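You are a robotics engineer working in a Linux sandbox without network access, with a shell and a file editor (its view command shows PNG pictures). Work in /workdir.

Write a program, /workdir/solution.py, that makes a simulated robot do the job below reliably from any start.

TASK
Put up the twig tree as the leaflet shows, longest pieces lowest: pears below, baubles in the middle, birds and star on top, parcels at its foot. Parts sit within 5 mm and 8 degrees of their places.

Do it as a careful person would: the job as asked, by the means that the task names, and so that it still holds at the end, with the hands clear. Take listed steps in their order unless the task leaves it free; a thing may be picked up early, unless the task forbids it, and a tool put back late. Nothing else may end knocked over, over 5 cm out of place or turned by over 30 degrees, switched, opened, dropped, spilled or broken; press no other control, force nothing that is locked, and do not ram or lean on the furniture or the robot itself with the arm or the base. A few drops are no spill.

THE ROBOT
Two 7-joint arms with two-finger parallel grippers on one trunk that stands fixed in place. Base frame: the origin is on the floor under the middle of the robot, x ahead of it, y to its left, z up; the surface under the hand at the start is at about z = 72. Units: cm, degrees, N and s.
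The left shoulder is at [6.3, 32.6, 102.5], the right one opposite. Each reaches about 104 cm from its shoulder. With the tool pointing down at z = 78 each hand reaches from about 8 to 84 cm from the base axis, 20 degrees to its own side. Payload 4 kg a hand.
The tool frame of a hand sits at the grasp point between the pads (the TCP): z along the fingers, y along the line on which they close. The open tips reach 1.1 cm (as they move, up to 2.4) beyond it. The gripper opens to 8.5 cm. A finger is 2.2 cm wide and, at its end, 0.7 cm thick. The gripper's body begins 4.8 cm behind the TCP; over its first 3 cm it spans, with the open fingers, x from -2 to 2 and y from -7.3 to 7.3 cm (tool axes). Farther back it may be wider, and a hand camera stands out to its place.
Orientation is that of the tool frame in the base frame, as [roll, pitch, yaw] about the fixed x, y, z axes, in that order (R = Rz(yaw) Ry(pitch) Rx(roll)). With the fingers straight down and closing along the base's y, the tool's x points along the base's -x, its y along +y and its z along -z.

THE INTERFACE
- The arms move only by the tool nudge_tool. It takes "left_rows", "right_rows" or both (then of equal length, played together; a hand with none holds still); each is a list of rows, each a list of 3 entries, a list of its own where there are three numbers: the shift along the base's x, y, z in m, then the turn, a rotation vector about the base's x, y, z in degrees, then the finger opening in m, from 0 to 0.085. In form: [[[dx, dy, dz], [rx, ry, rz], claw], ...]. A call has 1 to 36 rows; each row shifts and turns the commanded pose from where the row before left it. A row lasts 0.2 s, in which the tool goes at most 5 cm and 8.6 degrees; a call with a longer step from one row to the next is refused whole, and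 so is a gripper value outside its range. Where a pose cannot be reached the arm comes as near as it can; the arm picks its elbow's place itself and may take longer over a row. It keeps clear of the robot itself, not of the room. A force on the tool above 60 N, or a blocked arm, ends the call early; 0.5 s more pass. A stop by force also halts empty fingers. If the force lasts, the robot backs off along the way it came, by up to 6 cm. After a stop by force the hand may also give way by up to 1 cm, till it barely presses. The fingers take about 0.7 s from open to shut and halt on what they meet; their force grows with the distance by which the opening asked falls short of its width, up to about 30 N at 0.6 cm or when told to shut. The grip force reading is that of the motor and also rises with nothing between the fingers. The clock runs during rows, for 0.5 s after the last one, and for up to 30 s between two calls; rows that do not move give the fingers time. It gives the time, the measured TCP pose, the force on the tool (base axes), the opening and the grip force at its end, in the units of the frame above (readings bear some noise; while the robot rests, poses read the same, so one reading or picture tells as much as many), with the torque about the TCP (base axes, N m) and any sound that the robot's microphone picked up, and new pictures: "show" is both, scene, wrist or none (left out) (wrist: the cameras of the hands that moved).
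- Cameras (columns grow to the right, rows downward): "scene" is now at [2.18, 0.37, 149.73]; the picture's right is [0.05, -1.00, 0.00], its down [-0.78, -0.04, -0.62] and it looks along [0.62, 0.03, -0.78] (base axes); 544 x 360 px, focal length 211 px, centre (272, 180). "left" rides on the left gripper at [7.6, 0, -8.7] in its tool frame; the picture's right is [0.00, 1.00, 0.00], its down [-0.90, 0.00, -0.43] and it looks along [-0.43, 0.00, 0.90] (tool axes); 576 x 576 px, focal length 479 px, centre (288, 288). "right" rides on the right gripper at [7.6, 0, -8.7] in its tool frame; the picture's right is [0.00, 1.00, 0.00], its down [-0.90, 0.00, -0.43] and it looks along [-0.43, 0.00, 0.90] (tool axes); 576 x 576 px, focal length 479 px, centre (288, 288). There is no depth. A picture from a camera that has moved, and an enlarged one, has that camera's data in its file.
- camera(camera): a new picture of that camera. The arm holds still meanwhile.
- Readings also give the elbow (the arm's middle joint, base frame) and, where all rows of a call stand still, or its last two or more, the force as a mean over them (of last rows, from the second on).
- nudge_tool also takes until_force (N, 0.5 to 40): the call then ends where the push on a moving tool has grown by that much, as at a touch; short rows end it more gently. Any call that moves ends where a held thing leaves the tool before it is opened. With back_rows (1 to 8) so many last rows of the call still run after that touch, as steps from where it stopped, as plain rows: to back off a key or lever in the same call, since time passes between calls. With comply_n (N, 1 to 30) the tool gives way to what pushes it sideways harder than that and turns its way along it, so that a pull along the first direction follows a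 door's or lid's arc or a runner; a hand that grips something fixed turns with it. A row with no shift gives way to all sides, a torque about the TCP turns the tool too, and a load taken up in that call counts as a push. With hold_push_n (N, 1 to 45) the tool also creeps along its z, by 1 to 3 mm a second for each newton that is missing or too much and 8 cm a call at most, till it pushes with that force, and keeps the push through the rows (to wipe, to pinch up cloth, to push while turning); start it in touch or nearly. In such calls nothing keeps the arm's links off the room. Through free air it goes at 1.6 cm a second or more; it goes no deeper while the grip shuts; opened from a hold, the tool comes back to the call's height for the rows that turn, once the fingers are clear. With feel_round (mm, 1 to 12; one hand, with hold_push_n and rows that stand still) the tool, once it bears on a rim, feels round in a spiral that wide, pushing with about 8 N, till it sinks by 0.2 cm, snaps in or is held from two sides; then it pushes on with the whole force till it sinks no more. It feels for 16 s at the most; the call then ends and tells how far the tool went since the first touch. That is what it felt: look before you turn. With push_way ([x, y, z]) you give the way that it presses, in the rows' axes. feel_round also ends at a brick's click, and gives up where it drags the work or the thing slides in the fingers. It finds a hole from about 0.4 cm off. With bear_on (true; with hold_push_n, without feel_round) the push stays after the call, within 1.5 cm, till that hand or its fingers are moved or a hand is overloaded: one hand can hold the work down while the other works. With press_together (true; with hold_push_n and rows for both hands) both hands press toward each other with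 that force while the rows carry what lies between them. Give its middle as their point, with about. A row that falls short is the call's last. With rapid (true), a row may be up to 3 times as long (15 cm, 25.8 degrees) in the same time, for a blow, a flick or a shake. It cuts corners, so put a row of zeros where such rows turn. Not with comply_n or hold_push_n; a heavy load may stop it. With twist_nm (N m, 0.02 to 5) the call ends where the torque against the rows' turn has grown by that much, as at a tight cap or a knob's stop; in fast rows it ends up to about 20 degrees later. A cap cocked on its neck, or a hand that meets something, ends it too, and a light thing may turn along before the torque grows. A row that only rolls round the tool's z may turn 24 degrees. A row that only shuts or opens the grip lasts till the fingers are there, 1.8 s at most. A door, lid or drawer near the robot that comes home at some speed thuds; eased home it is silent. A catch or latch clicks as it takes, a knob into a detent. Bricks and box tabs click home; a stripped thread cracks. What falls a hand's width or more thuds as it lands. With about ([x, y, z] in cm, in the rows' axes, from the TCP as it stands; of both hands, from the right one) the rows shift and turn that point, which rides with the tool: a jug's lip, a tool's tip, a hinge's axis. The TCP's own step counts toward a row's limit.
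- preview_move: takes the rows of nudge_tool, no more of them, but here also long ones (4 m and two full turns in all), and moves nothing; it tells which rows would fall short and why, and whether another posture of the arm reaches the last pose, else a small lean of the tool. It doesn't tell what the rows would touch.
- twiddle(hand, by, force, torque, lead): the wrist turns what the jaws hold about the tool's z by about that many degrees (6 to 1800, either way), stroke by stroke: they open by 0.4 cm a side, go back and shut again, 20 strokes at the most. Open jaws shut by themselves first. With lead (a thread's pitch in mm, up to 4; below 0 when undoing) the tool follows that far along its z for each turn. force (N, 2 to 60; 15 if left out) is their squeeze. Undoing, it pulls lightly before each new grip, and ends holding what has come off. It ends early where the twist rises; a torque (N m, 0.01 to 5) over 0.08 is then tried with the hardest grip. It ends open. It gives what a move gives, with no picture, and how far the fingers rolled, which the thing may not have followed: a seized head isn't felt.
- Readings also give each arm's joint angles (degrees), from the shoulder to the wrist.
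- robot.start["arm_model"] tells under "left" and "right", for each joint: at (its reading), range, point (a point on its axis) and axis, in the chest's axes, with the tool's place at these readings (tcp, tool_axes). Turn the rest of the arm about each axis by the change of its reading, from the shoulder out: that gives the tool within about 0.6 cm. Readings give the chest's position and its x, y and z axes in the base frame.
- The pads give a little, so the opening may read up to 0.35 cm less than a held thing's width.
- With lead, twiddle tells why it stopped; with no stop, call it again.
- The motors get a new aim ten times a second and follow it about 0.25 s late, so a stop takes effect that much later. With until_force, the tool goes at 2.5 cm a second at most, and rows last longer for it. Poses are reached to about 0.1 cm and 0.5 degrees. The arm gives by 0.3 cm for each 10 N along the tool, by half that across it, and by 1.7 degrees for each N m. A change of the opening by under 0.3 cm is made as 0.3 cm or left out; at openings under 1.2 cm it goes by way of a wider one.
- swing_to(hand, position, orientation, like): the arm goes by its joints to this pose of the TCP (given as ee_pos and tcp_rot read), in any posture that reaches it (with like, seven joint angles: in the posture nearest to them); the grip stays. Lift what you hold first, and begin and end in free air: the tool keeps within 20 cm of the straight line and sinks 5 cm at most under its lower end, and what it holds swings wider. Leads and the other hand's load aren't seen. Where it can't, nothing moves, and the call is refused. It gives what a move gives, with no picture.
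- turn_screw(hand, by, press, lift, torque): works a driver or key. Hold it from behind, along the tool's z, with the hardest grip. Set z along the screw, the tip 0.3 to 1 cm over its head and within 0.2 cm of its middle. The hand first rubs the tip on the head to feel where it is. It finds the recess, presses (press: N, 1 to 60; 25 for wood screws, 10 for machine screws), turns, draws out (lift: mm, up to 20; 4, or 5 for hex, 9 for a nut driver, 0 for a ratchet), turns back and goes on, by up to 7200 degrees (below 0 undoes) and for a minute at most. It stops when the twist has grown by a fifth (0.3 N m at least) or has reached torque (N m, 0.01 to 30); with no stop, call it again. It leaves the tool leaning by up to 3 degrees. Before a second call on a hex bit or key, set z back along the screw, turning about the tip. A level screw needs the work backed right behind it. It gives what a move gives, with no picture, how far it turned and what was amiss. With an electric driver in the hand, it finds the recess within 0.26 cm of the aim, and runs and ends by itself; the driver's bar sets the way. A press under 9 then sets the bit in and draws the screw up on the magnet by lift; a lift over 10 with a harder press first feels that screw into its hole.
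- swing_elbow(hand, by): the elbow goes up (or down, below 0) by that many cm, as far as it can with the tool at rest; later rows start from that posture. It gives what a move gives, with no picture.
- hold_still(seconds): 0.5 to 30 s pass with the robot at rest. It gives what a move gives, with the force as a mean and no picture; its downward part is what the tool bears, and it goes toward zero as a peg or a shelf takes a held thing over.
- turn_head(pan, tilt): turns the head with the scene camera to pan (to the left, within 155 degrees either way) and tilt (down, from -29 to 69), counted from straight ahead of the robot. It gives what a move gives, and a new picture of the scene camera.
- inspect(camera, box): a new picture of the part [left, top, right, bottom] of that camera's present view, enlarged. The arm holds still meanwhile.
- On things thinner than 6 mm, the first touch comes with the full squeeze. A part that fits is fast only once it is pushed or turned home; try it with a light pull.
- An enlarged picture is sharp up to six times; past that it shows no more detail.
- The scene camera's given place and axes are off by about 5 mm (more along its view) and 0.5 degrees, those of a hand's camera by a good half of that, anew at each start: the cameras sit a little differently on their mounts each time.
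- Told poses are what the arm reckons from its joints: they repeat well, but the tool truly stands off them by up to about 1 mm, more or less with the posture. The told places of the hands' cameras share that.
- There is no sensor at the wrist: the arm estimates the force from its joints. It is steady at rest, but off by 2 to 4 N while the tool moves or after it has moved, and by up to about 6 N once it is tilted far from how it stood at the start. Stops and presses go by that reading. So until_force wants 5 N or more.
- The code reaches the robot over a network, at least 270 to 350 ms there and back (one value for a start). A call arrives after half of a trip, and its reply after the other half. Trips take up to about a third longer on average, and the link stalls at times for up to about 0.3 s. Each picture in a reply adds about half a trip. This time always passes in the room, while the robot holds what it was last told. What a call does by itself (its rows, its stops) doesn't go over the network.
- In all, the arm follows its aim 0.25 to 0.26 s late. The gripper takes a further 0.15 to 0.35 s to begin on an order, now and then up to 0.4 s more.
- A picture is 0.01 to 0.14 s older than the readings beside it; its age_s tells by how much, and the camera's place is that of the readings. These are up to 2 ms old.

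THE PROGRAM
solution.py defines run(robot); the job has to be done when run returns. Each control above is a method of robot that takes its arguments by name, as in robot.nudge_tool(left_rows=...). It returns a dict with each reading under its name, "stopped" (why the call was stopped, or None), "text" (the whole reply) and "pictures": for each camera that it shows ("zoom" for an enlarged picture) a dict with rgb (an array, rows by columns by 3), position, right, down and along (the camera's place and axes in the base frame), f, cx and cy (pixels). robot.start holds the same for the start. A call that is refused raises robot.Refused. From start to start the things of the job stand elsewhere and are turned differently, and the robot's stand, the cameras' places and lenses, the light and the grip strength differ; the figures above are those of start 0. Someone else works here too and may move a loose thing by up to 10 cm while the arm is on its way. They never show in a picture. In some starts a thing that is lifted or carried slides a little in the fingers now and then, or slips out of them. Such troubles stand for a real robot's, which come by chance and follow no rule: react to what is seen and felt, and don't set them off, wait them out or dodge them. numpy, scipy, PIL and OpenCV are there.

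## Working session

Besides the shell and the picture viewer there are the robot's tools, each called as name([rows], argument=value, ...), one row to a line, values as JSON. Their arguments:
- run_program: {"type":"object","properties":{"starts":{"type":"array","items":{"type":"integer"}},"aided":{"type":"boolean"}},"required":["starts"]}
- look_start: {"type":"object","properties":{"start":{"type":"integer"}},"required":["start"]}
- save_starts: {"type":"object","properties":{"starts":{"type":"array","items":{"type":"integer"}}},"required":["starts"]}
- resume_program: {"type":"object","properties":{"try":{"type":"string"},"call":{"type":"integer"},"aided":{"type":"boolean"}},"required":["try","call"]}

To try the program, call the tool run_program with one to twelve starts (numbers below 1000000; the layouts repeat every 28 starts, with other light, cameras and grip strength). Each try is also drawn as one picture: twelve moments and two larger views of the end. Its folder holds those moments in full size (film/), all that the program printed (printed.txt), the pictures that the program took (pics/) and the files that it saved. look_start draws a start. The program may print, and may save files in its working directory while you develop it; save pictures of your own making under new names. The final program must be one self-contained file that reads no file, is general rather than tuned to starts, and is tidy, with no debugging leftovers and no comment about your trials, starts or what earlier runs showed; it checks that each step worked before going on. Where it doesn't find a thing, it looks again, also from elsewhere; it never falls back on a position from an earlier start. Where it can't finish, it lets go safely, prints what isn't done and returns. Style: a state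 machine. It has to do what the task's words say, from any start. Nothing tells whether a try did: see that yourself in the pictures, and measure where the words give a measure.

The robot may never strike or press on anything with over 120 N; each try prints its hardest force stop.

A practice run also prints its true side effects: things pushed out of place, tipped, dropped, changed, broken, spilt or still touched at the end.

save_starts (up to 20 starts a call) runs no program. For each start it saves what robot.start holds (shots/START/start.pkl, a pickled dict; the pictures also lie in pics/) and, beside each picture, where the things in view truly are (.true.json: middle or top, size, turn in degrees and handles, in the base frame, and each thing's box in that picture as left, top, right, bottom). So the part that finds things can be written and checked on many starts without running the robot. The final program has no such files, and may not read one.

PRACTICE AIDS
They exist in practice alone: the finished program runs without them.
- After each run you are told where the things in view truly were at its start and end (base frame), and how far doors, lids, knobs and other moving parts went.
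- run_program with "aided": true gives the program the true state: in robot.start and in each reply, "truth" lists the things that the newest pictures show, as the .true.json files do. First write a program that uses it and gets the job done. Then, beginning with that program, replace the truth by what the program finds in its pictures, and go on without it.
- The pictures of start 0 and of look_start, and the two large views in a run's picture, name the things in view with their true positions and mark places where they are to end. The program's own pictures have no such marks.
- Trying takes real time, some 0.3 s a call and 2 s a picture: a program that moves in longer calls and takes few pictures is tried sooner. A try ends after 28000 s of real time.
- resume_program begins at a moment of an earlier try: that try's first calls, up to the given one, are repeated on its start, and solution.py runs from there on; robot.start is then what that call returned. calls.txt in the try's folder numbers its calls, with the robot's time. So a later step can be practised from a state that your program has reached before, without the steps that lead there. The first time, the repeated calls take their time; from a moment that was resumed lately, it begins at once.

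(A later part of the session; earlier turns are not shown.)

```bash
cd /workdir && cat src/c_fit.py src/d_find.py
```

```text
# ---------------------------------------------------------------------------
# Pictures, and fitting shapes to the edges in them.
# ---------------------------------------------------------------------------

FREE, UPRIGHT, FIXED = (2, 2, 2, 30, 30, 30), (2, 2, 0.05, 0.2, 0.2, 30), (0.001,) * 6
VIEW_SLACK = (0.08, 0.08, 0.08, 0.15, 0.15, 0.15)
EDGE_STEP = 0.035
WELL_FITTED, CONFIRMED, DOUBTFUL = 0.62, 0.5, 0.4  # Shares of an outline that lie on edges.
GLIMPSE = 25  # Fewer points of an outline tell nothing.
CONTRAST = np.array([[0.3, 0.45, 0.25], [2.2, -2.2, 0.0], [0.0, 1.6, -1.6]], np.float32)


class View:
    """A picture from a hand's camera. `masks` lists (shape, pose) of what stands in front of the scene."""

    def __init__(self, picture, hand):
        self.rgb = np.ascontiguousarray(picture["rgb"], np.uint8)
        self.told = pose(picture["position"], frame(picture["along"], picture["down"]))
        self.pose = hand.corrected(self.told)
        self.f = float(picture["f"])
        self.centre = np.array([picture["cx"] - 0.5, picture["cy"] - 0.5])
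        self.size = np.array(self.rgb.shape[1::-1])
        self.hand, self.masks, self._levels = hand, [], {}

    @property
    def eye(self):
        return self.pose[:3, 3]

    def local(self, points):
        return (points - self.eye) @ self.pose[:3, :3]

    def project(self, points):
        p = self.local(np.asarray(points, float))
        return self.centre + self.f * p[..., :2] / np.maximum(p[..., 2:], 0.1)

    def inside(self, pixels, border=2):
        return ((pixels >= border) & (pixels < self.size - 1 - border)).all(-1)

    def ray(self, pixels):
        flat = (np.asarray(pixels, float) - self.centre) / self.f
        return unit(np.concatenate([flat, np.ones_like(flat[..., :1])], -1) @ self.pose[:3, :3].T)

    def on_level(self, pixels, z):
        ray = self.ray(pixels)
        return self.eye + ray * (z - self.eye[2]) / np.minimum(ray[..., 2:], -1e-3)

    def scale(self, point):
        """Pixels per cm at this point."""
        return self.f / max(self.local(point)[2], 1.0)

    def level(self, k):
        """The picture, halved k times, in channels that stress changes of hue."""
        if k not in self._levels:
            if k == 0:
                rooted = np.sqrt(self.rgb.astype(np.float32) * np.float32(1 / 255) + np.float32(0.02))
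                self._levels[0] = cv2.GaussianBlur(cv2.transform(rooted, CONTRAST), (0, 0), 0.7)
            else:
                self._levels[k] = cv2.pyrDown(self.level(k - 1))
        return self._levels[k]

    def ridges(self):
        """For eight directions, and for each pixel of the halved picture: how clear an edge runs across it."""
        slopes = np.array([cv2.Sobel(self.level(1), cv2.CV_32F, *order, scale=0.25) for order in ((1, 0), (0, 1))])
        steepest, layers = np.sqrt((slopes ** 2).sum((0, 3))), []
        for normal in (bearing(22.5 * k)[:2] for k in range(8)):
            slope = np.linalg.norm(np.tensordot(normal.astype(np.float32), slopes, 1), axis=2)
            step = np.round(normal[::-1]).astype(int)
            crest = (slope >= np.roll(slope, step, (0, 1))) & (slope >= np.roll(slope, -step, (0, 1)))
            layers.append(255 * crest * (slope > 0.85 * steepest) * slope ** 2 / (slope ** 2 + EDGE_STEP ** 2))
        return np.array(layers).astype(np.uint8)

    def hidden(self, points, others=()):
        """Which points are covered by the masks or by these other (shape, pose)."""
        return hidden_from(self.eye, points, self.masks + list(others))


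def hidden_from(eye, points, solids):
    """Which points these (shape, pose) hide from the eye."""
    covered = np.zeros(len(points), bool)
    sight = unit(points - eye)
    for shape, place in solids:
        near = np.linalg.norm(np.cross(sight, apply(place, shape.centre) - eye), axis=1) < shape.radius
        if near.any():
            back = inv(place)
            covered[near] |= shape.crossings(apply(back, eye), apply(back, points[near])).min(1) < 0.997
    return covered


class Outline:
    """Points on the edges of a shape that a view can see, with their normals in the picture."""

    def __init__(self, shape, place, view, spacing, others=()):
        ends, owners = [], []
        for k, points in enumerate(shape.solids):
            if k not in shape.blind:
                pixels = view.project(apply(place, points)).astype(np.float32)
                loop = points[cv2.convexHull(pixels, returnPoints=False)[:, 0]]
                ends.append(np.stack([loop, np.roll(loop, -1, axis=0)], 1))
                owners.append(np.full(len(loop), k))
        eye = apply(inv(place), view.eye)
        facing = (unit(eye - shape.marks[:, 0]) * shape.marks[:, 2]).sum(1) > 0.15
        ends = np.vstack(ends + [shape.marks[facing, :2]])
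        owners = np.concatenate(owners + [np.full(facing.sum(), -1)])
        pixels = view.project(apply(place, ends))
        sides = pixels[:, 1] - pixels[:, 0]
        lengths = np.linalg.norm(sides, axis=1) / np.where(owners < 0, 0.7 * spacing, spacing)
        run = np.cumsum(lengths)
        stops = np.arange(0.5, run[-1], max(1.0, run[-1] / 3000))
        side = np.searchsorted(run, stops)
        share = 1 - (run[side] - stops) / lengths[side]
        points = ends[side, 0] + share[:, None] * (ends[side, 1] - ends[side, 0])
        normals = unit(sides[side])[:, ::-1] * [1, -1]
        owners = owners[side]
        world = apply(place, points)
        keep = view.inside(view.project(world), 4) & (view.local(world)[:, 2] > 1)
        points, normals, owners, world = points[keep], normals[keep], owners[keep], world[keep]
        if len(points):
            entry = shape.crossings(eye, points)
            entry[np.flatnonzero(owners >= 0), owners[owners >= 0]] = np.inf
            sunk = (1 - entry) * np.linalg.norm(points - eye, axis=1)[:, None]
            alike = (shape.paints[owners][:, None] == shape.paints) & (owners >= 0)[:, None]
            keep = ~((sunk > 0.08) | (alike & (sunk > -0.5))).any(1) & ~view.hidden(world, others)
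            points, normals, owners = points[keep], normals[keep], owners[keep]
        self.points, self.normals, self.owners = points, normals, owners


def find_edges(view, pixels, normals, reach):
    """The three strongest edges within `reach` pixels along each normal: offsets and strengths (0 to 1)."""
    k = int(np.clip(np.log2(max(reach, 1) / 6), 0, 4))
    step = 2.0 ** k
    half = int(np.ceil(reach / step)) + 2
    line = pixels[:, None] / step + np.arange(-half, half + 1)[:, None] * normals[:, None]
    sideways = 1.5 * normals[:, None, ::-1] * [1, -1]
    profile = sum(cv2.remap(view.level(k), (line + s * sideways).astype(np.float32), None, cv2.INTER_LINEAR,
                            borderMode=cv2.BORDER_REPLICATE) for s in (-1, 0, 1)) / 3
    slope = np.linalg.norm(profile[:, 2:] - profile[:, :-2], axis=2)
    before, here, after = slope[:, :-2], slope[:, 1:-1], slope[:, 2:]
    peaks = np.where((here >= before) & (here > after), here, 0)
    offsets = np.arange(2 - half, half - 1) + 0.5 * (before - after) / np.minimum(before - 2 * here + after, -1e-9)
    best = np.argsort(-peaks, axis=1)[:, :3]
    peaks = np.take_along_axis(peaks, best, 1) ** 2
    offsets = np.where(peaks > 0, np.take_along_axis(offsets, best, 1), 0)
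    return offsets * step, peaks / (peaks + EDGE_STEP ** 2)


class Body:
    """A shape with a pose to be fitted to these views. `slack` gives how far it may lie from its first pose:
    cm along, then degrees about, the `axes` (those of the base frame if left out) through the `pivot`.
    A fit leaves in `hits`, for each view, how well each point of the outline is confirmed."""

    def __init__(self, shape, place, views, slack=FREE, axes=np.eye(3), pivot=None):
        self.shape, self.pose, self.first, self.views = shape, place, place, list(views)
        self.pivot = shape.centre if pivot is None else np.asarray(pivot, float)
        self.sway = np.kron(np.eye(2), axes) * np.r_[slack[:3], np.radians(slack[3:])]
        self.prior = np.linalg.inv(self.sway @ self.sway.T)
        self.hits = {}

    @property
    def seen(self):
        return sum(map(len, self.hits.values()))

    @property
    def score(self):
        """The share of the outline that is confirmed."""
        return float(sum(hits.sum() for hits in self.hits.values()) / max(self.seen, 1))

    @property
    def evidence(self):
        return (self.score - 0.35) * self.seen - 2 * np.log1p(self.drift() @ self.prior @ self.drift())

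    def drift(self):
        return np.r_[apply(self.pose, self.pivot) - apply(self.first, self.pivot),
                     cv2.Rodrigues(self.pose[:3, :3] @ self.first[:3, :3].T)[0][:, 0]]

    def move(self, step):
        rot, centre = cv2.Rodrigues(step[3:].copy())[0], apply(self.pose, self.pivot)
        self.pose = pose(centre + step[:3] - rot @ centre, rot) @ self.pose

    def outline(self, view, count, others):
        scale = view.scale(apply(self.pose, self.shape.centre))
        return Outline(self.shape, self.pose, view, np.clip(scale * self.shape.radius * 7 / count, 2.0, 10.0), others)


def surroundings(body, bodies, others):
    return [(other.shape, other.pose) for other in bodies if other is not body] + list(others)


def fit(bodies, reaches=(0.5, 0.25, 0.12, 0.06), others=(), loose=(), count=120):
    """Moves the bodies till their outlines lie on the pictures' edges, searching `reaches` cm wide in turn.

    `loose` lists (views, slack): groups of views whose camera may shift and turn by so much, together.
    Returns the correction found for each group.
    """
    size = 6 * (len(bodies) + len(loose))
    group = {id(view): k for k, (members, _) in enumerate(loose) for view in members}
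    corrections = [np.eye(4) for _ in loose]
    for reach in reaches:
        sights = []
        for b, body in enumerate(bodies):
            for view in body.views:
                scale = view.scale(apply(body.pose, body.shape.centre))
                outline = body.outline(view, count, surroundings(body, bodies, others))
                if len(outline.points) > 3:
                    pixels = view.project(apply(body.pose, outline.points))
                    width = max(reach * scale, 2.5)
                    offsets, strengths = find_edges(view, pixels, outline.normals, width)
                    found = (pixels * outline.normals).sum(1)[:, None] + offsets
                    sights.append((b, view, outline, found, strengths, width, scale))
        for narrowing in (0.8, 0.55, 0.4, 0.3):
            normal, pull = np.zeros((size, size)), np.zeros(size)
            for b, view, outline, found, strengths, width, scale in sights:
                body, rot = bodies[b], view.pose[:3, :3]
                world = apply(body.pose, outline.points)
                local = view.local(world)
                flat = local[:, :2] / local[:, 2:]
                misses = found - ((view.centre + view.f * flat) * outline.normals).sum(1)[:, None]
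                trust = strengths / (1 + (misses / (width * narrowing)) ** 2) ** 2
                pick = np.arange(len(world)), trust.argmax(1)
                weight = trust[pick] / (width * 0.6) ** 2
                slope = np.column_stack([outline.normals, -(flat * outline.normals).sum(1)]) * view.f / local[:, 2:]
                rows = np.zeros((len(world), size))
                rows[:, 6 * b:6 * b + 3] = slope @ rot.T
                rows[:, 6 * b + 3:6 * b + 6] = np.cross(world - apply(body.pose, body.pivot), slope @ rot.T)
                if id(view) in group:
                    c = 6 * (len(bodies) + group[id(view)])
                    rows[:, c:c + 6] = -np.hstack([slope, np.cross(local, slope)])
                normal += rows.T @ (rows * weight[:, None])
                pull += rows.T @ (weight * misses[pick])
            priors = [(body.prior, body.drift()) for body in bodies]
            priors += [(np.diag(np.r_[slack[:3], np.radians(slack[3:])] ** -2.0),
                        np.r_[t[:3, 3], cv2.Rodrigues(t[:3, :3])[0][:, 0]])
                       for (_, slack), t in zip(loose, corrections)]
            for k, (prior, drift) in enumerate(priors):
                normal[6 * k:6 * k + 6, 6 * k:6 * k + 6] += prior
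                pull[6 * k:6 * k + 6] -= prior @ drift
            steps = np.linalg.solve(normal, pull).reshape(-1, 6)
            for body, step in zip(bodies, steps):
                body.move(step)
            for k, step in enumerate(steps[len(bodies):]):
                change = pose(step[:3], cv2.Rodrigues(step[3:].copy())[0])
                corrections[k] = corrections[k] @ change
                for view in loose[k][0]:
                    view.pose = view.pose @ change
    for b, body in enumerate(bodies):
        body.hits = {}
        for _, view, outline, found, strengths, width, scale in (sight for sight in sights if sight[0] == b):
            misses = found - (view.project(apply(body.pose, outline.points)) * outline.normals).sum(1)[:, None]
            body.hits[view] = (strengths * (np.abs(misses) < max(1.2, 0.035 * scale))).max(1)
    return corrections


def scan(body, views, others, sweep):
    """Steps, up to `sweep` times the body's slack, that bring its outline near edges which run the same way.
    The best three that differ are returned."""
    def agreement(steps, tolerance):
        rots, total = Rotation.from_rotvec(steps[:, 3:]).as_matrix(), np.zeros(len(steps))
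        for view, arms, bins in sights:
            window = (2 * int(np.clip(tolerance * view.scale(centre) / 2, 1, 8)) + 1,) * 2
            near = np.array([cv2.blur(cv2.dilate(layer, np.ones(window)), window) for layer in view.ridges])
            pixels = view.project(arms @ rots.transpose(0, 2, 1) + (centre + steps[:, :3])[:, None]) / 2 + 0.5
            columns, rows = np.clip(pixels, 0, view.size // 2 - 1).astype(int).transpose(2, 0, 1)
            total += near[bins, rows, columns].sum(1)
        return total

    centre, sights, rng = apply(body.pose, body.pivot), [], np.random.default_rng(0)
    for view in views:
        outline = body.outline(view, 80, others)
        bins = np.round(np.arctan2(outline.normals[:, 1], outline.normals[:, 0]) / np.pi * 8).astype(int) % 8
        sights.append((view, apply(body.pose, outline.points) - centre, bins))
    steps = np.zeros((1, 6))
    for share, tolerance in ((0.6, 0.16), (0.2, 0.11), (0.07, 0.07)):
        tried = steps[:, None] + rng.normal(size=(len(steps), 2400 // len(steps), 6)) @ body.sway.T * sweep * share
        tried = tried.reshape(-1, 6)
        tried, steps = tried[np.argsort(-agreement(tried, tolerance))], []
        while len(tried) and len(steps) < 16:
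            steps.append(tried[0])
            tried = tried[np.linalg.norm((tried - tried[0]) * np.repeat([1, 0.6 * body.shape.radius], 3), axis=1) > 0.2]
        steps = np.array(steps)
    return steps[:3]


def locate(bodies, others=(), loose=(), sweep=3.0):
< truncated lines 284-307 >
...estore(begin)
                body.move(step)
                best = max(best, attempt((0.2, 0.1, 0.05)), key=lambda state: state[0])
    restore(best)
# ---------------------------------------------------------------------------
# Finding things: paints in the pictures, their evidence in space, and a search for each kind's pose.
# ---------------------------------------------------------------------------

PLAUSIBLE, LIKELY, SURE = 0.2, 0.35, 0.45  # Merits of a sighting.
SPAN = 67  # The survey covers the table so far to either side.
TABLE_TINT = np.array([-0.1, 0.24])
# Paint, weight, then the mean and the spread of (magenta, warmth, brightness), taken against the table's.
PALETTE = [
    (PLAIN, 20, -0.005, 0.015, 0.0, 0.018, 0.03, 0.1), (PLAIN, 8, 0.02, -0.04, 0.1, 0.016, 0.032, 0.12),
    (PLAIN, 6, 0.01, 0.0, -0.3, 0.021, 0.042, 0.2), (PLAIN, 0.5, -0.01, 0.1, -0.8, 0.03, 0.08, 0.4),
    (BARK, 1.4, 0.13, -0.02, -0.3, 0.028, 0.07, 0.25), (BARK, 0.8, 0.12, 0.13, -1.0, 0.04, 0.1, 0.35),
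    (GOLD, 0.3, -0.25, 0.23, 0.45, 0.09, 0.16, 0.2), (GOLD, 0.4, -0.41, 0.7, -0.28, 0.11, 0.17, 0.3),
    (GOLD, 0.4, -0.88, 1.4, -0.72, 0.2, 0.25, 0.3),
    (WHITE, 1, 0.06, -0.23, 0.6, 0.035, 0.04, 0.2), (WHITE, 1, 0.0, -0.14, -0.03, 0.045, 0.045, 0.22),
    (RED, 0.3, 1.3, 0.9, -0.63, 0.25, 0.2, 0.35), (RED, 0.3, 0.85, 0.44, 0.06, 0.2, 0.15, 0.25),
    (BLUE, 0.2, 0.01, -0.88, 0.36, 0.08, 0.2, 0.2), (BLUE, 0.3, 0.03, -1.37, -0.69, 0.1, 0.28, 0.4),
    (PURPLE, 0.3, 1.0, -0.6, -0.2, 0.2, 0.1, 0.5),
    (GREEN, 2, -0.52, -0.19, -0.15, 0.09, 0.05, 0.2), (GREEN, 0.3, -0.4, -0.15, -0.7, 0.15, 0.08, 0.4),
    (WOOD, 2, -0.035, 0.2, 0.4, 0.025, 0.055, 0.13), (WOOD, 0.4, -0.13, 0.04, 0.44, 0.05, 0.07, 0.09),
    (WOOD, 0.5, -0.06, 0.36, -0.23, 0.03, 0.08, 0.3), (BLACK, 1, 0.07, -0.33, -0.5, 0.04, 0.05, 0.35),
]
TINT_LOW, TINT_STEP, TINT_CELLS = np.array([-1.3, -1.9, -2.2]), np.array([0.015, 0.03, 0.08]), (190, 124, 42)


@functools.cache
def paint_table():
    """The likeliest paint for each cell of the tint space."""
    axes = np.ix_(*[low + step * (np.arange(n) + 0.5) for low, step, n in zip(TINT_LOW, TINT_STEP, TINT_CELLS)])
    best, table = np.zeros(TINT_CELLS), np.zeros(TINT_CELLS, np.uint8)
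    for paint, weight, *numbers in PALETTE:
        far = sum(((axis - mean) / spread) ** 2 for axis, mean, spread in zip(axes, numbers, numbers[3:]))
        odds = weight / np.prod(numbers[3:]) * (1 + far / 10) ** -6.5
        table[odds > best] = paint
        best = np.maximum(best, odds)
    return table


def tints(view):
    """Each pixel's magenta, warmth and brightness, against those of the table in the same picture."""
    logs = np.log(cv2.GaussianBlur(view.rgb.astype(np.float32), (0, 0), 0.8) + 4)
    tint = cv2.transform(logs, np.array([[1, -2, 1], [1, 0, -1], [1 / 3, 1 / 3, 1 / 3]], np.float32))
    sample = tint[::6, ::6].reshape(-1, 3)
    sample = sample[(np.abs(sample[:, :2] - TABLE_TINT) < [0.14, 0.15]).all(1)]
    return tint - (np.median(sample, axis=0) if len(sample) > 200 else np.r_[TABLE_TINT, 4.8]).astype(np.float32)


def silhouette(view, solids, margin):
    """The pixels that these (shape, pose) cover, and so many more around them."""
    covered = np.zeros(view.rgb.shape[:2], np.uint8)
    for shape, place in solids:
        for points in (apply(place, solid) for solid in shape.solids):
            if view.local(points)[:, 2].min() > 1:
                loop = cv2.convexHull(view.project(points).astype(np.int32))
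                cv2.fillConvexPoly(covered, loop, 1)
                cv2.polylines(covered, [loop], True, 1, 2 * margin + 1)
    return covered > 0


def paint_map(view, table=None, known=()):
    """The paint at each pixel; UNSEEN on the robot, beyond the table's outline and on known things."""
    cells = np.clip((tints(view) - TINT_LOW) / TINT_STEP, 0, np.subtract(TINT_CELLS, 1)).astype(np.intp)
    paints = paint_table()[cells[..., 0], cells[..., 1], cells[..., 2]]
    paints[silhouette(view, view.masks, 4)] = UNSEEN
    racks = [(shape, place) for shape, place in known if WOOD in shape.paints]
    if racks:
        paints[(paints == WOOD) & ~silhouette(view, racks, 3)] = GOLD
    for shape, place in known:
        covered = silhouette(view, [(shape, place)], 2)
        if covered.any():
            paints[covered & np.isin(paints, list({WHITE, *shape.paints} - {PLAIN, WOOD}))] = UNSEEN
    if table is not None:
        coarse = np.stack(np.meshgrid(*[np.arange(2, n, 4) for n in view.size]), -1)
        beyond = table_margin(table, view.on_level(coarse, TABLE)) < 0
        paints[beyond.repeat(4, 0).repeat(4, 1)[:view.size[1], :view.size[0]]] = UNSEEN
    return paints


def tally(views, maps, corner, step, nx, ny):
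    """How many views show each paint at each cell of a level grid."""
    counts = np.zeros((UNSEEN, ny * nx), np.float32)
    for view, paints in zip(views, maps):
        lens = np.array([[view.f, 0, view.centre[0]], [0, view.f, view.centre[1]], [0, 0, 1]])
        warp = lens @ np.column_stack([view.pose[0, :3] * step, view.pose[1, :3] * step, view.local(corner)])
        layer = cv2.warpPerspective(paints, warp, (nx, ny), flags=cv2.INTER_NEAREST | cv2.WARP_INVERSE_MAP,
                                    borderValue=UNSEEN).ravel()
        seen = np.flatnonzero(layer != UNSEEN)
        counts[layer[seen], seen] += 1
    return counts.reshape(UNSEEN, ny, nx)


def table_outline(views):
    """The near right and far left corner of the table top, as far as the views show it."""
    def extent(lines):
        return np.median([np.flatnonzero(line)[[0, -1]] for line in lines if line.any()], axis=0).astype(int)

    corner = np.array([0, -SPAN, TABLE])
    counts = tally(views, [paint_map(view) for view in views], corner, 0.5, 260, 4 * SPAN)
    labels, count = ndimage.label(ndimage.binary_opening(counts[PLAIN] > 0.5 * counts.sum(0), np.ones((5, 5))))
    if not count:
        raise Trouble("the table is not to be seen")
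    top = labels == 1 + np.bincount(labels.ravel())[1:].argmax()
    near, far = extent(top)
    return corner[:2] + 0.5 * np.column_stack([(near, far), extent(top.T[near:far])])


def table_margin(table, points):
    """How far inside the table's outline these points are."""
    return np.minimum(points[..., :2] - table[0], table[1] - points[..., :2]).min(-1)


class Volume:
    """For each paint and each small cell of a box: how well the views agree that the cell has that paint."""

    STEP = 0.3

    def __init__(self, views, low, high, table, known=()):
        self.views, self.low, self.known = list(views), np.asarray(low, float), list(known)
        nx, ny, nz = self.cells = np.ceil((high - self.low) / self.STEP).astype(int)
        self.evidence = np.zeros((UNSEEN, nz, ny, nx), np.int8)
        self._peaks = {}
        maps = [paint_map(view, table, [thing.solid for thing in known]) for view in views]
        for k in range(nz):
            corner = self.low + k * self.STEP * EZ
            counts = tally(views, maps, corner, self.STEP, nx, ny)
            seen = counts.sum(0)
            votes = 0.8 * counts + 0.2 * seen - 1.2 * counts[PLAIN]
            votes[STEEL] = 0.7 * counts[WHITE] + 0.3 * seen
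            if corner[2] > TABLE + 2.4:
                votes[BARK] -= 1.2 * counts[WOOD]
            self.evidence[:, k] = 100 * votes / (seen + 0.3)

    def peaks(self, paint, width):
        """Places where a lump of this paint, about so wide, stands out; the clearest first."""
        if (paint, width) not in self._peaks:
            size = (int(width / self.STEP) | 1,) * 2
            smooth = np.array([cv2.blur(layer.astype(np.int16), size) for layer in self.evidence[paint]])
            smooth = (smooth[:-2] + smooth[1:-1] + smooth[2:]) // 3
            cells = np.argwhere(smooth > 25)
            cells = cells[np.argsort(-smooth[tuple(cells.T)])]
            places, found = self.low + self.STEP * (cells[:, ::-1] + EZ), []
            while len(places) and len(found) < 150:
                found.append(places[0])
                places = places[(((places - places[0]) * [1, 1, 0.5]) ** 2).sum(1) > max(width, 1.2) ** 2]
            found = np.reshape(found, (-1, 3))
            for shape, place in (thing.solid for thing in self.known):
                found = found[shape.heights(apply(inv(place), found)) > 0.2]
            self._peaks[paint, width] = found
        return self._peaks[paint, width]

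    def score(self, kind, rots, origins):
        """The mean evidence at the kind's probes, for stacks of rotations and origins."""
        spots = np.reshape(rots, (-1, 3)).astype(np.float32) @ (kind.probes.T / self.STEP)
        spots = spots.reshape(*rots.shape[:-1], -1)
        spots += ((origins - self.low) / self.STEP + 0.5)[..., None].astype(np.float32)
        sunk = np.maximum(TABLE - self.low[2] - self.STEP * (spots[..., 2, :].min(-1) - 0.5), 0)
        index = kind.probe_paints.astype(np.int32)
        for k in (2, 1, 0):
            index = index * int(self.cells[k]) + spots[..., k, :].clip(0, self.cells[k] - 1).astype(np.int32)
        return self.evidence.take(index).mean(-1) / 100 - 0.3 * sunk

    def guesses(self, kind, count, level=None):
        """Rough poses for things of this kind, the likeliest first; upright ones if a level is given."""
        rng, upright = np.random.default_rng(0), level is not None
        anchor, paint, width = kind.anchor
        tried = np.array([turn(EZ * yaw) for yaw in range(0, 360, 6)])
        if not upright:
            tried = all_turns(3000 if kind.shape.radius > 3 else 300)
        rots, origins = [], []
        for place in self.peaks(paint, width)[:20 * count]:
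            at = place - tried @ anchor
            if upright:
                at[:, 2] = level
            best = np.argsort(-self.score(kind, tried, at))[:5]
            rots, origins = rots + list(tried[best]), origins + list(at[best])
        if not rots:
            return []
        rots, origins = np.array(rots), np.array(origins)
        freedom = np.array([1, 1, 0, 0, 0, 1] if upright else [1] * 6) * np.repeat([1, 1.5 / kind.shape.radius], 3)
        for size in np.geomspace(0.5 * max(width, 1.0), 0.08, 10):
            steps = rng.normal(size=(32, 6)) * freedom * size * (np.arange(32) > 0)[:, None]
            new_rots = Rotation.from_rotvec(steps[:, 3:]).as_matrix() @ rots[:, None]
            new_origins = (origins + rots @ kind.shape.centre)[:, None] + steps[:, :3] - new_rots @ kind.shape.centre
            scores = self.score(kind, new_rots, new_origins)
            rows = np.argsort(-scores.max(1))[:max(20 * count, int(0.8 * len(rots)))]
            pick = rows, scores[rows].argmax(1)
            rots, origins, scores = new_rots[pick], new_origins[pick], scores[pick]
        guesses = []
        for place, score in zip(map(pose, origins, rots), scores):
            rivals = [other for other in guesses
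                      if np.linalg.norm(apply(place, anchor) - apply(other, anchor)) < 2 * width + 1]
            if score > 0.15 and len(rivals) < 3 - upright and all(kind.apart(place, other) > 1.5 for other in rivals):
                guesses.append(place)
        return guesses[:count]


@functools.cache
def all_turns(count):
    return Rotation.random(count, random_state=0).as_matrix()


def best_views(views, shape, place, count):
    """The views that show most of a shape at this pose, at the largest size."""
    points = apply(place, shape.points[::max(1, len(shape.points) // 24)])
    shown = []
    for view in views:
        inside = view.inside(view.project(points))
        share = (inside & ~view.hidden(points)).mean() if inside.any() else 0
        shown.append(share ** 2 * view.scale(points.mean(0)))
    return [views[k] for k in np.argsort(shown)[::-1][:count] if shown[k] > 0.1 * max(shown)]


def sighting(volume, kind, place, upright, reaches):
    """A thing fitted to the volume's views from this pose on. An upright one is given more credit."""
    body = Body(kind.shape, place, best_views(volume.views, kind.shape, place, 5), UPRIGHT if upright else FREE)
    fit([body], reaches, [thing.solid for thing in volume.known])
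    colour = volume.score(kind, body.pose[:3, :3], body.pose[:3, 3])
    sunk = max(TABLE - 0.2 - apply(body.pose, kind.shape.firm_points)[:, 2].min(), 0)
    thing = Thing(kind, body.pose, (body.score + 0.08 * upright - sunk) * np.sqrt(max(colour, 0)), upright)
    thing.dev = (body.score, colour)  #D
    return thing


def jolted(kind, place, upright, rng):
    """The pose, moved and turned a little at random; now and then also rolled about the thing's length."""
    step = rng.normal(size=6) * ([1, 1, 0, 0, 0, 1] if upright else 1) * np.repeat([0.25, 12], 3)
    middle = kind.probes.mean(0)
    length = np.linalg.svd(kind.probes - middle)[2][0]
    roll = rng.uniform(-180, 180) if not upright and rng.random() < 0.5 else 0
    return shifted(place @ pose(middle, turn(roll * length)) @ pose(rot=turn(step[3:])) @ pose(-middle), step[:3])


def find(volume, wanted):
    """Things of the wanted kinds (a kind may be listed twice), the best founded first; some may be missing."""
    def chosen():
        missing, found = list(wanted), []
        for thing in sorted(seen, key=lambda thing: -thing.merit):
            if thing.kind in missing and thing.merit > PLAUSIBLE and not any(map(thing.overlaps, volume.known + found)):
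                missing.remove(thing.kind)
                found.append(thing)
        return found

    seen, rng = [], np.random.default_rng(0)
    for kind in dict.fromkeys(wanted):
        standing = TABLE - kind.shape.points[:, 2].min()
        reaches = (1.5, 0.8, 0.4, 0.2) if kind.flat else (0.8, 0.5, 0.3, 0.15)
        for level in (standing,) if kind.flat else (standing, RACK_TOP, None):
            guesses = volume.guesses(kind, (2 if level else 4) * wanted.count(kind) + 2, level)
            seen += [sighting(volume, kind, place, bool(level), reaches) for place in guesses]
    for thing in chosen():
        for k in range(0 if thing.merit > 0.7 else 3 if thing.merit > 0.55 else 18):
            upright = thing.upright and (thing.kind.flat or k % 3 == 0)
            place = jolted(thing.kind, thing.pose, upright, rng)
            seen.append(sighting(volume, thing.kind, place, upright, (0.8, 0.5, 0.3, 0.15)))
            thing = max(thing, seen[-1], key=lambda thing: thing.merit)
    DEV.seen = seen  #D
    return chosen()


def search(views, low, high, table, wanted, known):
    """Finds the wanted things in a box. What is found for sure is masked, and the rest is looked for again."""
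    found, missing = [], list(wanted)
    while missing:
        more = find(Volume(views, low, high, table, known + found), missing)
        sure = [thing for thing in more if thing.merit > SURE]
        if not sure:
            return found + more
        found += sure
        for thing in sure:
            missing.remove(thing.kind)
    return found
```

```bash
cd /workdir && sed -n 280,312p src/c_fit.py && cat src/e_arm.py src/f_route.py src/g_scene.py
```

```text
    return steps[:3]


def locate(bodies, others=(), loose=(), sweep=3.0):
    """Fits the bodies together, the `loose` views giving way a little. A body that fits poorly in some view
    is scanned for, and fitted again from the likely places."""
    def attempt(reaches):
        fit(bodies, reaches, others, [([view], VIEW_SLACK) for view in loose])
        evidence = sum(body.evidence for body in bodies)
        return evidence, [(body.pose, body.hits) for body in bodies], [view.pose for view in loose]

    def restore(state):
        for body, (place, hits) in zip(bodies, state[1]):
            body.pose, body.hits = place, hits
        for view, place in zip(loose, state[2]):
            view.pose = place

    first = 0, [(body.pose, {}) for body in bodies], [view.pose for view in loose]
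    best = attempt((0.3, 0.15, 0.08, 0.05))
    for start in (first, None):
        for body in bodies:
            restore(best)
            if min((hits.mean() for hits in body.hits.values() if len(hits) > 15), default=1) > WELL_FITTED:
                continue
            begin = start or best
            restore(begin)
            for step in scan(body, body.views, surroundings(body, bodies, others), sweep / (1 if start else 2)):
                restore(begin)
                body.move(step)
                best = max(best, attempt((0.2, 0.1, 0.05)), key=lambda state: state[0])
    restore(best)
# ---------------------------------------------------------------------------
# The arms: kinematics, and the robot's controls.
# ---------------------------------------------------------------------------

UPPER_ARM, FOREARM, WRIST_TO_TCP = 42.08, 31.43, 30.95
JOINT_LOW = np.array([-172, -123, -172, 14, -172, 10, -171])
JOINT_HIGH = np.array([172, 123, 172, 142, 172, 114, 171])
SWIVEL = 55.0
DOWN = np.diag([-1.0, 1.0, -1.0])
CAMERA = pose((7.635, 0, -8.665), frame((-0.4302, 0, 0.9024), (-0.9024, 0, -0.4302)))
MOUNT_SLACK = (0.4, 0.4, 0.6, 0.5, 0.5, 0.5)


class Arm:
    """One arm with its hand and camera. `mount` is how the camera sits otherwise than it is told to,
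    and `offset` how far the whole hand stands off its told place."""

    def __init__(self, robot, name):
        self.robot, self.name = robot, name
        self.side = 1 if name == "left" else -1
        model = robot.start["arm_model"][name]
        chest = pose(robot.start["chest position"], np.transpose(robot.start["chest axes"]))
        self.rest_joints = np.array(model["at"], float)
        self.rest_points, self.rest_axes = apply(chest, model["point"]), unit(model["axis"]) @ chest[:3, :3].T
        self.rest_tool = chest @ pose(model["tcp"], frame(model["tool_axes"][2], model["tool_axes"][1]))
        self.skews = np.cross(np.eye(3), self.rest_axes[:, None])
        self.shoulder = self.rest_points[1]
        self.home = pose((40, 54 * self.side, 104), turn(EY * -8) @ turn(EZ * -90 * self.side) @ DOWN)
        self.mount, self.offset = np.eye(4), np.zeros(3)
        self.other = self.load = self.hold = self.fingers = None
        self.bias, self.sightings = np.zeros(3), 0
        self.read(robot.start)
        self.agree_with(View(robot.start["pictures"][name], self))
        self.opening = min(self.width, 8.5)

    def read(self, reply):
        def reading(key):
            return np.array(reply[f"{self.name}_{key}"], float)

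        rot = Rotation.from_euler("xyz", reading("tcp_rot"), degrees=True).as_matrix()
        self.tool = pose(reading("ee_pos") + self.bias + self.offset, rot)
        self.joints = reading("joint angles")
        self.width = float(reading("width"))
        self.force = reading("wrist_force")  #D

    def corrected(self, camera):
        return shifted(camera @ self.mount, self.offset)

    def agree_with(self, view):
        """Takes the tool's pose from a new picture's camera, and learns the steady bias of the readings from that."""
        tool = shifted(view.told @ inv(CAMERA), self.offset)
        self.sightings += 1
        self.bias = self.bias + (tool - self.tool)[:3, 3] / min(self.sightings, 8)
        self.tool = tool

    @property
    def load_pose(self):
        return self.tool @ inv(self.hold.tool)

    def holds_on(self):
        """Whether the fingers are still kept apart by their load."""
        return self.width > max(self.hold.width - 0.6, 0.25)

    def chain(self, joints):
        """The tool's pose, and a point on each joint's axis, and those axes."""
        change = np.radians(joints - self.rest_joints)[:, None, None]
        links = np.tile(np.eye(4), (7, 1, 1))
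        links[:, :3, :3] += np.sin(change) * self.skews + (1 - np.cos(change)) * self.skews @ self.skews
        links[:, :3, 3] = self.rest_points - (links[:, :3, :3] @ self.rest_points[..., None])[..., 0]
        for k in range(1, 7):
            links[k] = links[k - 1] @ links[k]
        points = (links[:, :3, :3] @ self.rest_points[..., None])[..., 0] + links[:, :3, 3]
        return links[6] @ self.rest_tool, points, (links[:, :3, :3] @ self.rest_axes[..., None])[..., 0]

    def swivel_axes(self, wrist):
        line = unit(wrist - self.shoulder)
        up = unit(EZ - line[..., 2:] * line)
        return line, up, self.side * np.cross(up, line)

    def swivel(self, joints):
        """How far the elbow leans outward from its highest place."""
        elbow, wrist = self.chain(joints)[1][[3, 5]]
        _, up, out = self.swivel_axes(wrist)
        return float(np.degrees(np.arctan2((elbow - self.shoulder) @ out, (elbow - self.shoulder) @ up)))

    def postures(self, tools, swivel=SWIVEL):
        """Joint angles, to a few degrees, for a stack of tool poses. Out of reach, the elbow's angle is 0."""
        def between(a, b, axis):
            return np.arctan2((np.cross(a, b) * axis).sum(-1), (a * b).sum(-1))

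        tools = np.asarray(tools)
        hand = tools[..., :3, 2]
        wrist = tools[..., :3, 3] - WRIST_TO_TCP * hand
        span = np.linalg.norm(wrist - self.shoulder, axis=-1, keepdims=True).clip(12, UPPER_ARM + FOREARM - 1e-3)
        line, up, out = self.swivel_axes(wrist)
        along = (UPPER_ARM ** 2 - FOREARM ** 2 + span ** 2) / (2 * span)
        cos, sin, _ = bearing(swivel)
        upper = unit(along * line + np.sqrt(UPPER_ARM ** 2 - along ** 2) * (cos * up + sin * out))
        fore = unit(span * line - UPPER_ARM * upper)
        hinges = [unit(np.cross(a, b)) for a, b in ((EZ, upper), (upper, fore), (fore, hand))]
        return [-self.side, 1, self.side, 1, self.side, 1, self.side] * np.degrees(np.stack([
            between(EY, hinges[0], EZ), between(EZ, upper, hinges[0]), between(hinges[0], hinges[1], upper),
            between(upper, fore, hinges[1]), between(hinges[1], hinges[2], fore), between(fore, hand, hinges[2]),
            between(hinges[2], -tools[..., :3, 1], hand)], -1))

    def ease(self, tools):
        """By how many degrees the joints stay clear of their limits over the usual range of the elbow;
        less where the wrist comes near the robot's trunk."""
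        wrist = tools[..., :2, 3] - WRIST_TO_TCP * tools[..., :2, 2]
        rooms = [joint_room(self.postures(tools, SWIVEL + more)) for more in (-10, 10)]
        return np.min(rooms + [3 * (np.linalg.norm(wrist, axis=-1) - 27), 3 * (wrist[..., 0] - 14)], axis=0)

    def follow(self, joints, path):
        """The postures along a path, as the robot picks them (least joint motion); None past a limit."""
        postures = []
        for target in path:
            for share in (0.5, 1.0):
                tool, points, axes = self.chain(joints)
                jacobian = np.hstack([np.cross(axes, tool[:3, 3] - points), axes]).T
                error = np.r_[target[:3, 3] - tool[:3, 3], cv2.Rodrigues(target[:3, :3] @ tool[:3, :3].T)[0][:, 0]]
                joints = joints + share * np.degrees(jacobian.T @ np.linalg.solve(jacobian @ jacobian.T, error))
            if joint_room(joints) < min(0, joint_room(self.joints) - 0.5):
                return None
            postures.append(joints)
        return postures

    def spine(self, tool, joints=None):
        """Points along the arm's links, from the middle of the upper arm to the back of the hand;
        in the usual posture for this pose unless another is given."""
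        points = self.chain(self.postures(tool) if joints is None else joints)[1]
        corners = [points[2], points[3], apply(tool, -WRIST_TO_TCP * EZ), apply(tool, -20 * EZ)]
        return np.vstack([np.linspace(a, b, n) for a, b, n in zip(corners, corners[1:], (5, 8, 4))])

    def call(self, control, **arguments):
        try:
            reply = getattr(self.robot, control)(**arguments)
        except self.robot.Refused as refusal:
            raise Trouble(f"{control} was refused: {refusal}") from refusal
        for arm in (self, self.other):
            if f"{arm.name}_ee_pos" in reply:
                arm.read(reply)
        return reply

    def play(self, path, **options):
        """Runs through these poses, a row each. Returns why the robot stopped early, or None."""
        poses = [self.tool] + list(path)
        rows = [[((b[:3, 3] - a[:3, 3]) / 100).tolist(), turn_vector(b[:3, :3] @ a[:3, :3].T).tolist(),
                 self.opening / 100] for a, b in zip(poses, poses[1:])]
        for k in range(0, len(rows), 36):
            stopped = self.call("nudge_tool", **{f"{self.name}_rows": rows[k:k + 36]}, **options)["stopped"]
            if stopped:
                return stopped
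        return None

    def slide(self, target, step=2.0, **options):
        """Goes straight to a pose."""
        return self.play(glide(self.tool, target, step, min(8.0, 4 * step)), **options)

    def grip(self, opening):
        self.opening = float(np.clip(opening, 0, 8.5))
        self.play([self.tool])

    def swing(self, target):
        """Goes to a pose by its joints, to end in the usual posture."""
        self.call("swing_to", hand=self.name, position=target[:3, 3].tolist(),
                  orientation=Rotation.from_matrix(target[:3, :3]).as_euler("xyz", degrees=True).tolist(),
                  like=self.postures(target).tolist())

    def set_elbow(self, joints):
        """Swings the elbow to where it is in this posture."""
        rise = self.chain(joints)[1][3, 2] - self.chain(self.joints)[1][3, 2]
        if abs(rise) > 1:
            self.call("swing_elbow", hand=self.name, by=float(rise))

    def masks(self):
        """This arm as (shape, pose), for what it hides in a picture."""
        elbow, wrist = self.chain(self.joints)[1][[3, 5]]
        links = [(rod(elbow, wrist, 6, 5.5, 8), BLACK), (rod(wrist, apply(self.tool, (0, 0, -20)), 5.5, 4.5, 8), BLACK)]
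        return [(gripper(self.width), self.tool), (Shape(links), np.eye(4))]

    def clouds(self):
        """This arm and its load as something to keep clear of."""
        hand = apply(self.tool, gripper(np.ceil(self.width)).skin(1.2))
        clouds = [(self.spine(self.tool, self.joints), 7.0), (hand, 0.5)]
        return clouds + [(apply(self.load_pose, self.load.kind.shape.skin(0.45)), 0.3)] if self.load else clouds

    def picture(self, target=None, radius=0.0):
        """A picture from this hand, enlarged to show `radius` around the target if one is given."""
        zoom, lens = 1, self.robot.start["pictures"][self.name]
        size = len(lens["rgb"])
        if target is not None:
            local = apply(inv(self.tool @ CAMERA @ self.mount), target)
            zoom = max([1] + [z for z in (1.5, 2, 3, 4) if size / z > 2 * radius * lens["f"] / local[2]])
        if zoom > 1:
            side = int(size / zoom)
            corner = np.clip(size / 2 + lens["f"] * local[:2] / local[2] - side / 2, 0, size - side).astype(int)
            shot = self.call("inspect", camera=self.name, box=[*corner.tolist(), *(corner + side).tolist()])
            picture = shot["pictures"]["zoom"]
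        else:
            picture = self.call("camera", camera=self.name)["pictures"][self.name]
        view = View(picture, self)
        self.agree_with(view)
        view.masks = [(gripper(self.width), self.tool)] + self.other.masks()
        DEV.view(view)  #D
        return view

    def look_at_fingers(self):
        """Finds roughly how the camera sits, from a picture of the half shut fingers."""
        self.grip(3.0)
        view, found = self.picture(), []
        view.masks, self.fingers = [], Body(finger_shape(self.width), self.tool, [view], FIXED)
        for guess in itertools.product((0, -0.4, 0.4), (0, -0.4, 0.4), (0,)):
            view.pose = view.told @ pose(guess)
            fit([self.fingers], (0.5, 0.3, 0.2, 0.1, 0.05, 0.03), loose=[([view], MOUNT_SLACK)], count=300)
            found.append((self.fingers.score, view.pose))
            if self.fingers.score > 0.88:
                break
        self.mount = inv(view.told) @ max(found, key=lambda pair: pair[0])[1]
        DEV.log("fingers", self.name, max(f[0] for f in found), len(found), show(self.mount))  #D
        self.grip(8.5)

    def sight_base(self, base, views):
        """Finds closely how the camera sits, from its fingers and these views. Returns the base's pose as seen."""
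        [view] = self.fingers.views
        view.pose = view.told @ self.mount
        body = Body(*base.solid, views, (1, 1, 1, 0.1, 0.1, 3))
        [change] = fit([self.fingers, body], (0.6, 0.4, 0.2, 0.1, 0.06, 0.04),
                       loose=[([view] + views, MOUNT_SLACK)], count=300)
        DEV.log("sight", self.name, np.array([hits.mean() for hits in body.hits.values()]), show(self.mount @ change), body.pose[:3, 3], self.fingers.score)  #D
        if sum(hits.mean() > CONFIRMED for hits in body.hits.values()) < 3:
            raise Trouble("the base is not seen well")
        self.mount = self.mount @ change
        return body.pose


def joint_room(joints):
    return np.minimum(joints - JOINT_LOW, JOINT_HIGH - joints).min(-1)


def swing_and_roll(a, b):
    """The turn from pose a to pose b: the swing of the z axis (a rotation vector), and the roll about it."""
    swing = swing_between(a[:3, 2], b[:3, 2])
    return swing, yaw_of((turn(swing) @ a[:3, :3]).T @ b[:3, :3])


def glide(a, b, step=4.0, turn_step=8.0, laps=0):
    """Poses on the straight way from a to b, with `laps` more full turns about the tool's axis."""
    swing, roll = swing_and_roll(a, b)
    roll += 360 * laps
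    shift = b[:3, 3] - a[:3, 3]
    count = int(max(np.linalg.norm(shift) / step, np.hypot(np.linalg.norm(swing), roll) / turn_step)) + 1
    return [pose(a[:3, 3] + t * shift, turn(t * swing) @ a[:3, :3] @ turn(t * roll * EZ))
            for t in np.arange(1, count + 1) / count]


# ---------------------------------------------------------------------------
# Keeping clear of things, and finding ways through the air.
# ---------------------------------------------------------------------------

AMPLE = 3.0
ROBOT_FRONT = 17.0


class Clutter:
    """What stands around, as clouds of (points, pad): each point keeps things off by its pad.
    Unless it is `free`, the table and the robot's trunk count as well."""

    def __init__(self, clouds, free=False):
        self.free = free
        self.points = np.vstack([points for points, _ in clouds]).astype(np.float32)
        self.pads = np.concatenate([np.full(len(points), pad, np.float32) for points, pad in clouds])
        self.squares = (self.points ** 2).sum(1)

    def room(self, shape, place, table=True):
        """How far a shape at this pose stays from everything, up to AMPLE."""
        centre = apply(place, shape.centre).astype(np.float32)
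        near = self.squares - 2 * self.points @ centre + centre @ centre < (shape.radius + AMPLE + self.pads) ** 2
        local, pads = apply(inv(place), self.points[near]), self.pads[near]
        near = (np.abs(local - shape.centre) - shape.half).max(1, initial=0) < AMPLE + pads
        room = (shape.heights(local[near]) - pads[near]).min(initial=AMPLE)
        if self.free:
            return float(room)
        low = apply(place, shape.firm_points).min(0)
        return float(min(room, low[0] - ROBOT_FRONT, low[2] - TABLE if table else AMPLE))

    def arm_room(self, spine):
        high = self.points[:, 2] + self.pads > spine[:, 2].min() - 6 - AMPLE
        spans = cdist(spine, self.points[high]) - self.pads[high]
        return float(min(spans.min(initial=99), spine[:, 2].min() - TABLE) - 6)

    def hand_room(self, arm, tool):
        """The room around a hand at this pose, with what it carries."""
        room = self.room(gripper(max(arm.width, arm.opening)), tool)
        return min(room, self.room(arm.load.kind.shape, tool @ inv(arm.hold.tool))) if arm.load else room


class Router:
    """Finds a way for an arm to a goal. A route is a list of legs, each a posture to set out from and a path."""

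    def __init__(self, arm, goal, clutter):
        self.arm, self.start, self.goal, self.clutter = arm, arm.tool, goal, clutter
        self.ends = [(end, max(clutter.hand_room(arm, end), -1)) for end in (arm.tool, goal)]
        self.arm_need = min(1.0, clutter.arm_room(arm.spine(arm.tool, arm.joints)) - 0.3)
        self._lines = {}

    def line(self, a, b):
        """The straight path between two poses, rolling so that the last joint keeps off its stop; None if blocked."""
        def clear(tool):
            need = min(room - 0.2 * abs(room) + (gap(tool, end)[0] / 14) ** 3 for end, room in self.ends)
            return self.clutter.hand_room(arm, tool) > min(need, 1.5) - 0.03

        arm, key = self.arm, a.tobytes() + b.tobytes()
        if key not in self._lines:
            rolls = arm.postures([a, b])[:, 6]
            if a is self.start:
                rolls[0] = arm.joints[6]
            laps = round((arm.side * (rolls[1] - rolls[0]) - swing_and_roll(a, b)[1]) / 360)
            path = glide(a, b, laps=laps)
            within_reach = joint_room(arm.postures(path) * [1, 1, 1, 1, 1, 1, 0]).min() > -12
            self._lines[key] = path if within_reach and all(map(clear, glide(a, b, 2.0, 6, laps))) else None
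        return self._lines[key]

    def detours(self):
        """Lists of poses to pass through, the plain ones first."""
        def raised(end, z, back):
            inward = unit((centre - end[:3, 3]) * [1, 1, 0])
            return shifted(end, back * inward + max(z - end[2, 3], 0) * EZ)

        start, goal, rng = self.start, self.goal, np.random.default_rng(0)
        centre, top = np.array([40, 30 * self.arm.side, 100]), max(start[2, 3], goal[2, 3])
        yield []
        for z, back in ((top, 0), (top + 5, 0), (top + 10, 0), (top + 5, 10), (top + 16, 5), (top + 10, 20), (106, 12)):
            first, last = raised(start, z, back), raised(goal, z, back)
            yield from ([first], [last], [first, last])
        moves = [far * way for way in [EZ, *directions(40)[:24]] for far in (7, 16)]
        firsts = [way for way in [backed(start, 8)] + [shifted(start, by) for by in moves] if self.line(start, way)]
        lasts = [way for way in [backed(goal, 8)] + [shifted(goal, by) for by in moves] if self.line(way, goal)]
        for k in range(240 if firsts and lasts else 0):
            first, last = firsts[rng.integers(len(firsts))], lasts[rng.integers(len(lasts))]
            middle = centre + rng.uniform(-1, 1, 3) * [14, 30, 12]
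            between = [[], [pose(middle, start[:3, :3]), pose(middle, goal[:3, :3])],
                       [raised(end, *rng.uniform((95, 0), (114, 15))) for end in (first, last)],
                       [pose(middle, DOWN @ turn(EZ * rng.uniform(-180, 180)))]]
            yield [first, *between[k % 4], last]

    def leg(self, joints, tool, path):
        """A posture at this pose from which the arm follows the path well, and the posture at its end; or None."""
        arm, ways = self.arm, []
        swivel = arm.swivel(joints)
        for wanted in (None, SWIVEL, 80, 35):
            start = joints
            if wanted and abs(wanted - swivel) > 10 and swivel > 0:
                guess = joints + wrap(arm.postures(tool, wanted) - arm.postures(tool, swivel))
                start = (arm.follow(guess, [tool] * 2) or [None])[-1]
            elif wanted:
                continue
            postures = start is not None and arm.follow(start, path)
            passed = [(tool, start), *zip(path[::-2], postures[::-2])] if postures else []
            if passed and all(self.clutter.arm_room(arm.spine(*stance)) > self.arm_need for stance in passed):
                ways.append((max(abs(arm.swivel(q) - SWIVEL) for q in postures[::-3]), start, postures[-1]))
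                if ways[-1][0] < 28:
                    break
        stray, start, end = min(ways, key=lambda way: way[0], default=(np.inf, None, None))
        return (None if start is joints else start, end) if stray < max(46, abs(swivel - SWIVEL) + 3) else None

    def legs(self, joints, tool, path):
        """The legs along a path, and the posture at its end; or None. A long path may be taken in halves."""
        leg = self.leg(joints, tool, path)
        if leg:
            return [(leg[0], path)], leg[1]
        half = len(path) // 2
        first = half > 6 and self.legs(joints, tool, path[:half])
        second = first and self.legs(first[1], path[half - 1], path[half:])
        return (first[0] + second[0], second[1]) if second else None

    def route(self, then=(), tries=None):
        """A route from whose end the arm can go on through the poses `then`; or None. Its last leg has no path."""
        onward = [tool for a, b in zip([self.goal, *then], then) for tool in glide(a, b)] or [self.goal]
        for between in itertools.islice(self.detours(), tries):
            between = [corner for corner in between if min(max(gap(corner, end)) for end, _ in self.ends) > 0.01]
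            corners = [self.start, *between, self.goal]
            if not all(self.line(a, b) for a, b in zip(corners, corners[1:])):
                continue
            joints, route = self.arm.joints, []
            for a, b in zip(corners, corners[1:]):
                found = self.legs(joints, a, self.line(a, b))
                if not found:
                    break
                route, joints = route + found[0], found[1]
            last = found and self.leg(joints, self.goal, onward)
            if last:
                return route + [(last[0], [])]
        return None
# ---------------------------------------------------------------------------
# What is known about the table.
# ---------------------------------------------------------------------------

PARTS = [step.kind for step in leaflet_steps()[1:]]
UNSURVEYED = np.array(list(itertools.product(range(28, 108, 4), (-SPAN, SPAN), range(74, 102, 4))), float)
UNSEARCHED = np.array(list(itertools.product(range(28, 108, 4), range(-SPAN, SPAN, 4), [80])), float)


class Thing:
    """A thing: its kind, its pose, and how well the pictures bear that out. While it is held, its pose is stale."""

    def __init__(self, kind, place, merit=0.0, upright=False):
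        self.kind, self.pose, self.merit, self.upright = kind, place, merit, upright

    @property
    def solid(self):
        return self.kind.shape, self.pose

    @property
    def centre(self):
        return apply(self.pose, self.kind.shape.centre)

    @property
    def cloud(self):
        spacing, pad = (1.4, 0.6) if self.kind is LEAFLET else (0.7, 0.05) if self.kind.flat else (0.45, 0.05)
        return apply(self.pose, self.kind.shape.skin(spacing)), pad

    def overlaps(self, other):
        """Whether the two cannot both be there. A peg may be in a socket, and a part some way in the base."""
        def within(a, b):
            inside = b.kind.shape.heights(apply(inv(b.pose) @ a.pose, a.kind.probes)) < 0
            return (inside & (a.kind.probe_paints != STEEL)).mean() > (0.4 if b.kind is BASE else 0.2)

        near = np.linalg.norm(self.centre - other.centre) < self.kind.shape.radius + other.kind.shape.radius
        return near and (within(self, other) or within(other, self))

    def settle(self):
        """Sets it on the table top, or down into the holder, if it seems to be about there."""
        above = apply(self.pose, self.kind.shape.firm_points)[:, 2].min() - TABLE
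        if self.upright and abs(self.pose[2, 3] - RACK_TOP) < 0.25:
            self.pose = shifted(self.pose, (RACK_TOP - self.pose[2, 3]) * EZ)
        elif above < 0.3:
            self.pose = shifted(self.pose, -above * EZ)


class Scene:
    """The things that rest on the table, and the steps with the parts that have been seated."""

    def __init__(self):
        self.table, self.things, self.steps = None, [], leaflet_steps()

    @property
    def base(self):
        return self.steps[0].part

    @property
    def tree(self):
        return [step.part for step in self.steps if step.part]

    @property
    def loose(self):
        return [thing for thing in self.things if not thing.kind.flat and thing not in self.tree]

    def add(self, things):
        for thing in things:
            thing.settle()
            self.things.append(thing)
            if thing.kind is BASE:
                self.steps[0].part = thing

    def open_steps(self):
        """The steps that may be taken next."""
        waiting = [step for step in self.steps if not step.part]
        return [step for step in waiting if step.stage == waiting[0].stage]

    def claim(self):
        """Counts the parts that are found to sit in a place as seated there."""
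        for step, part in itertools.product(self.steps[1:], self.loose):
            if not step.part and step.parent.part and part.kind is step.kind and step.takes(part.pose):
                step.part, step.sound = part, True

    def holds_for(self, thing):
        """The holds to pick a thing up by. One that is in a joint of the tree would jam if drawn out by its far end."""
        in_joint = any(step.parent.part and gap(step.place, thing.pose)[0] < 2 for step in self.steps[1:])
        return thing.kind.firm_holds if in_joint else thing.kind.holds

    def solids(self, without=()):
        return [thing.solid for thing in self.things if thing not in without]

    def clutter(self, without=(), more=()):
        unknown = [(UNSURVEYED, 0.0)] + [(UNSEARCHED, 2.0)] * (self.table is None)
        return Clutter([thing.cloud for thing in self.things if thing not in without] + unknown + list(more))

    def clouds_to_come(self, stage):
        """The parts that are not yet on the tree, but will be before this stage is over."""
        return [Thing(step.kind, step.place).cloud for step in self.steps if not step.part and step.stage <= stage]

    def move_tree(self, motion):
        for part in self.tree:
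            part.pose = motion @ part.pose
```

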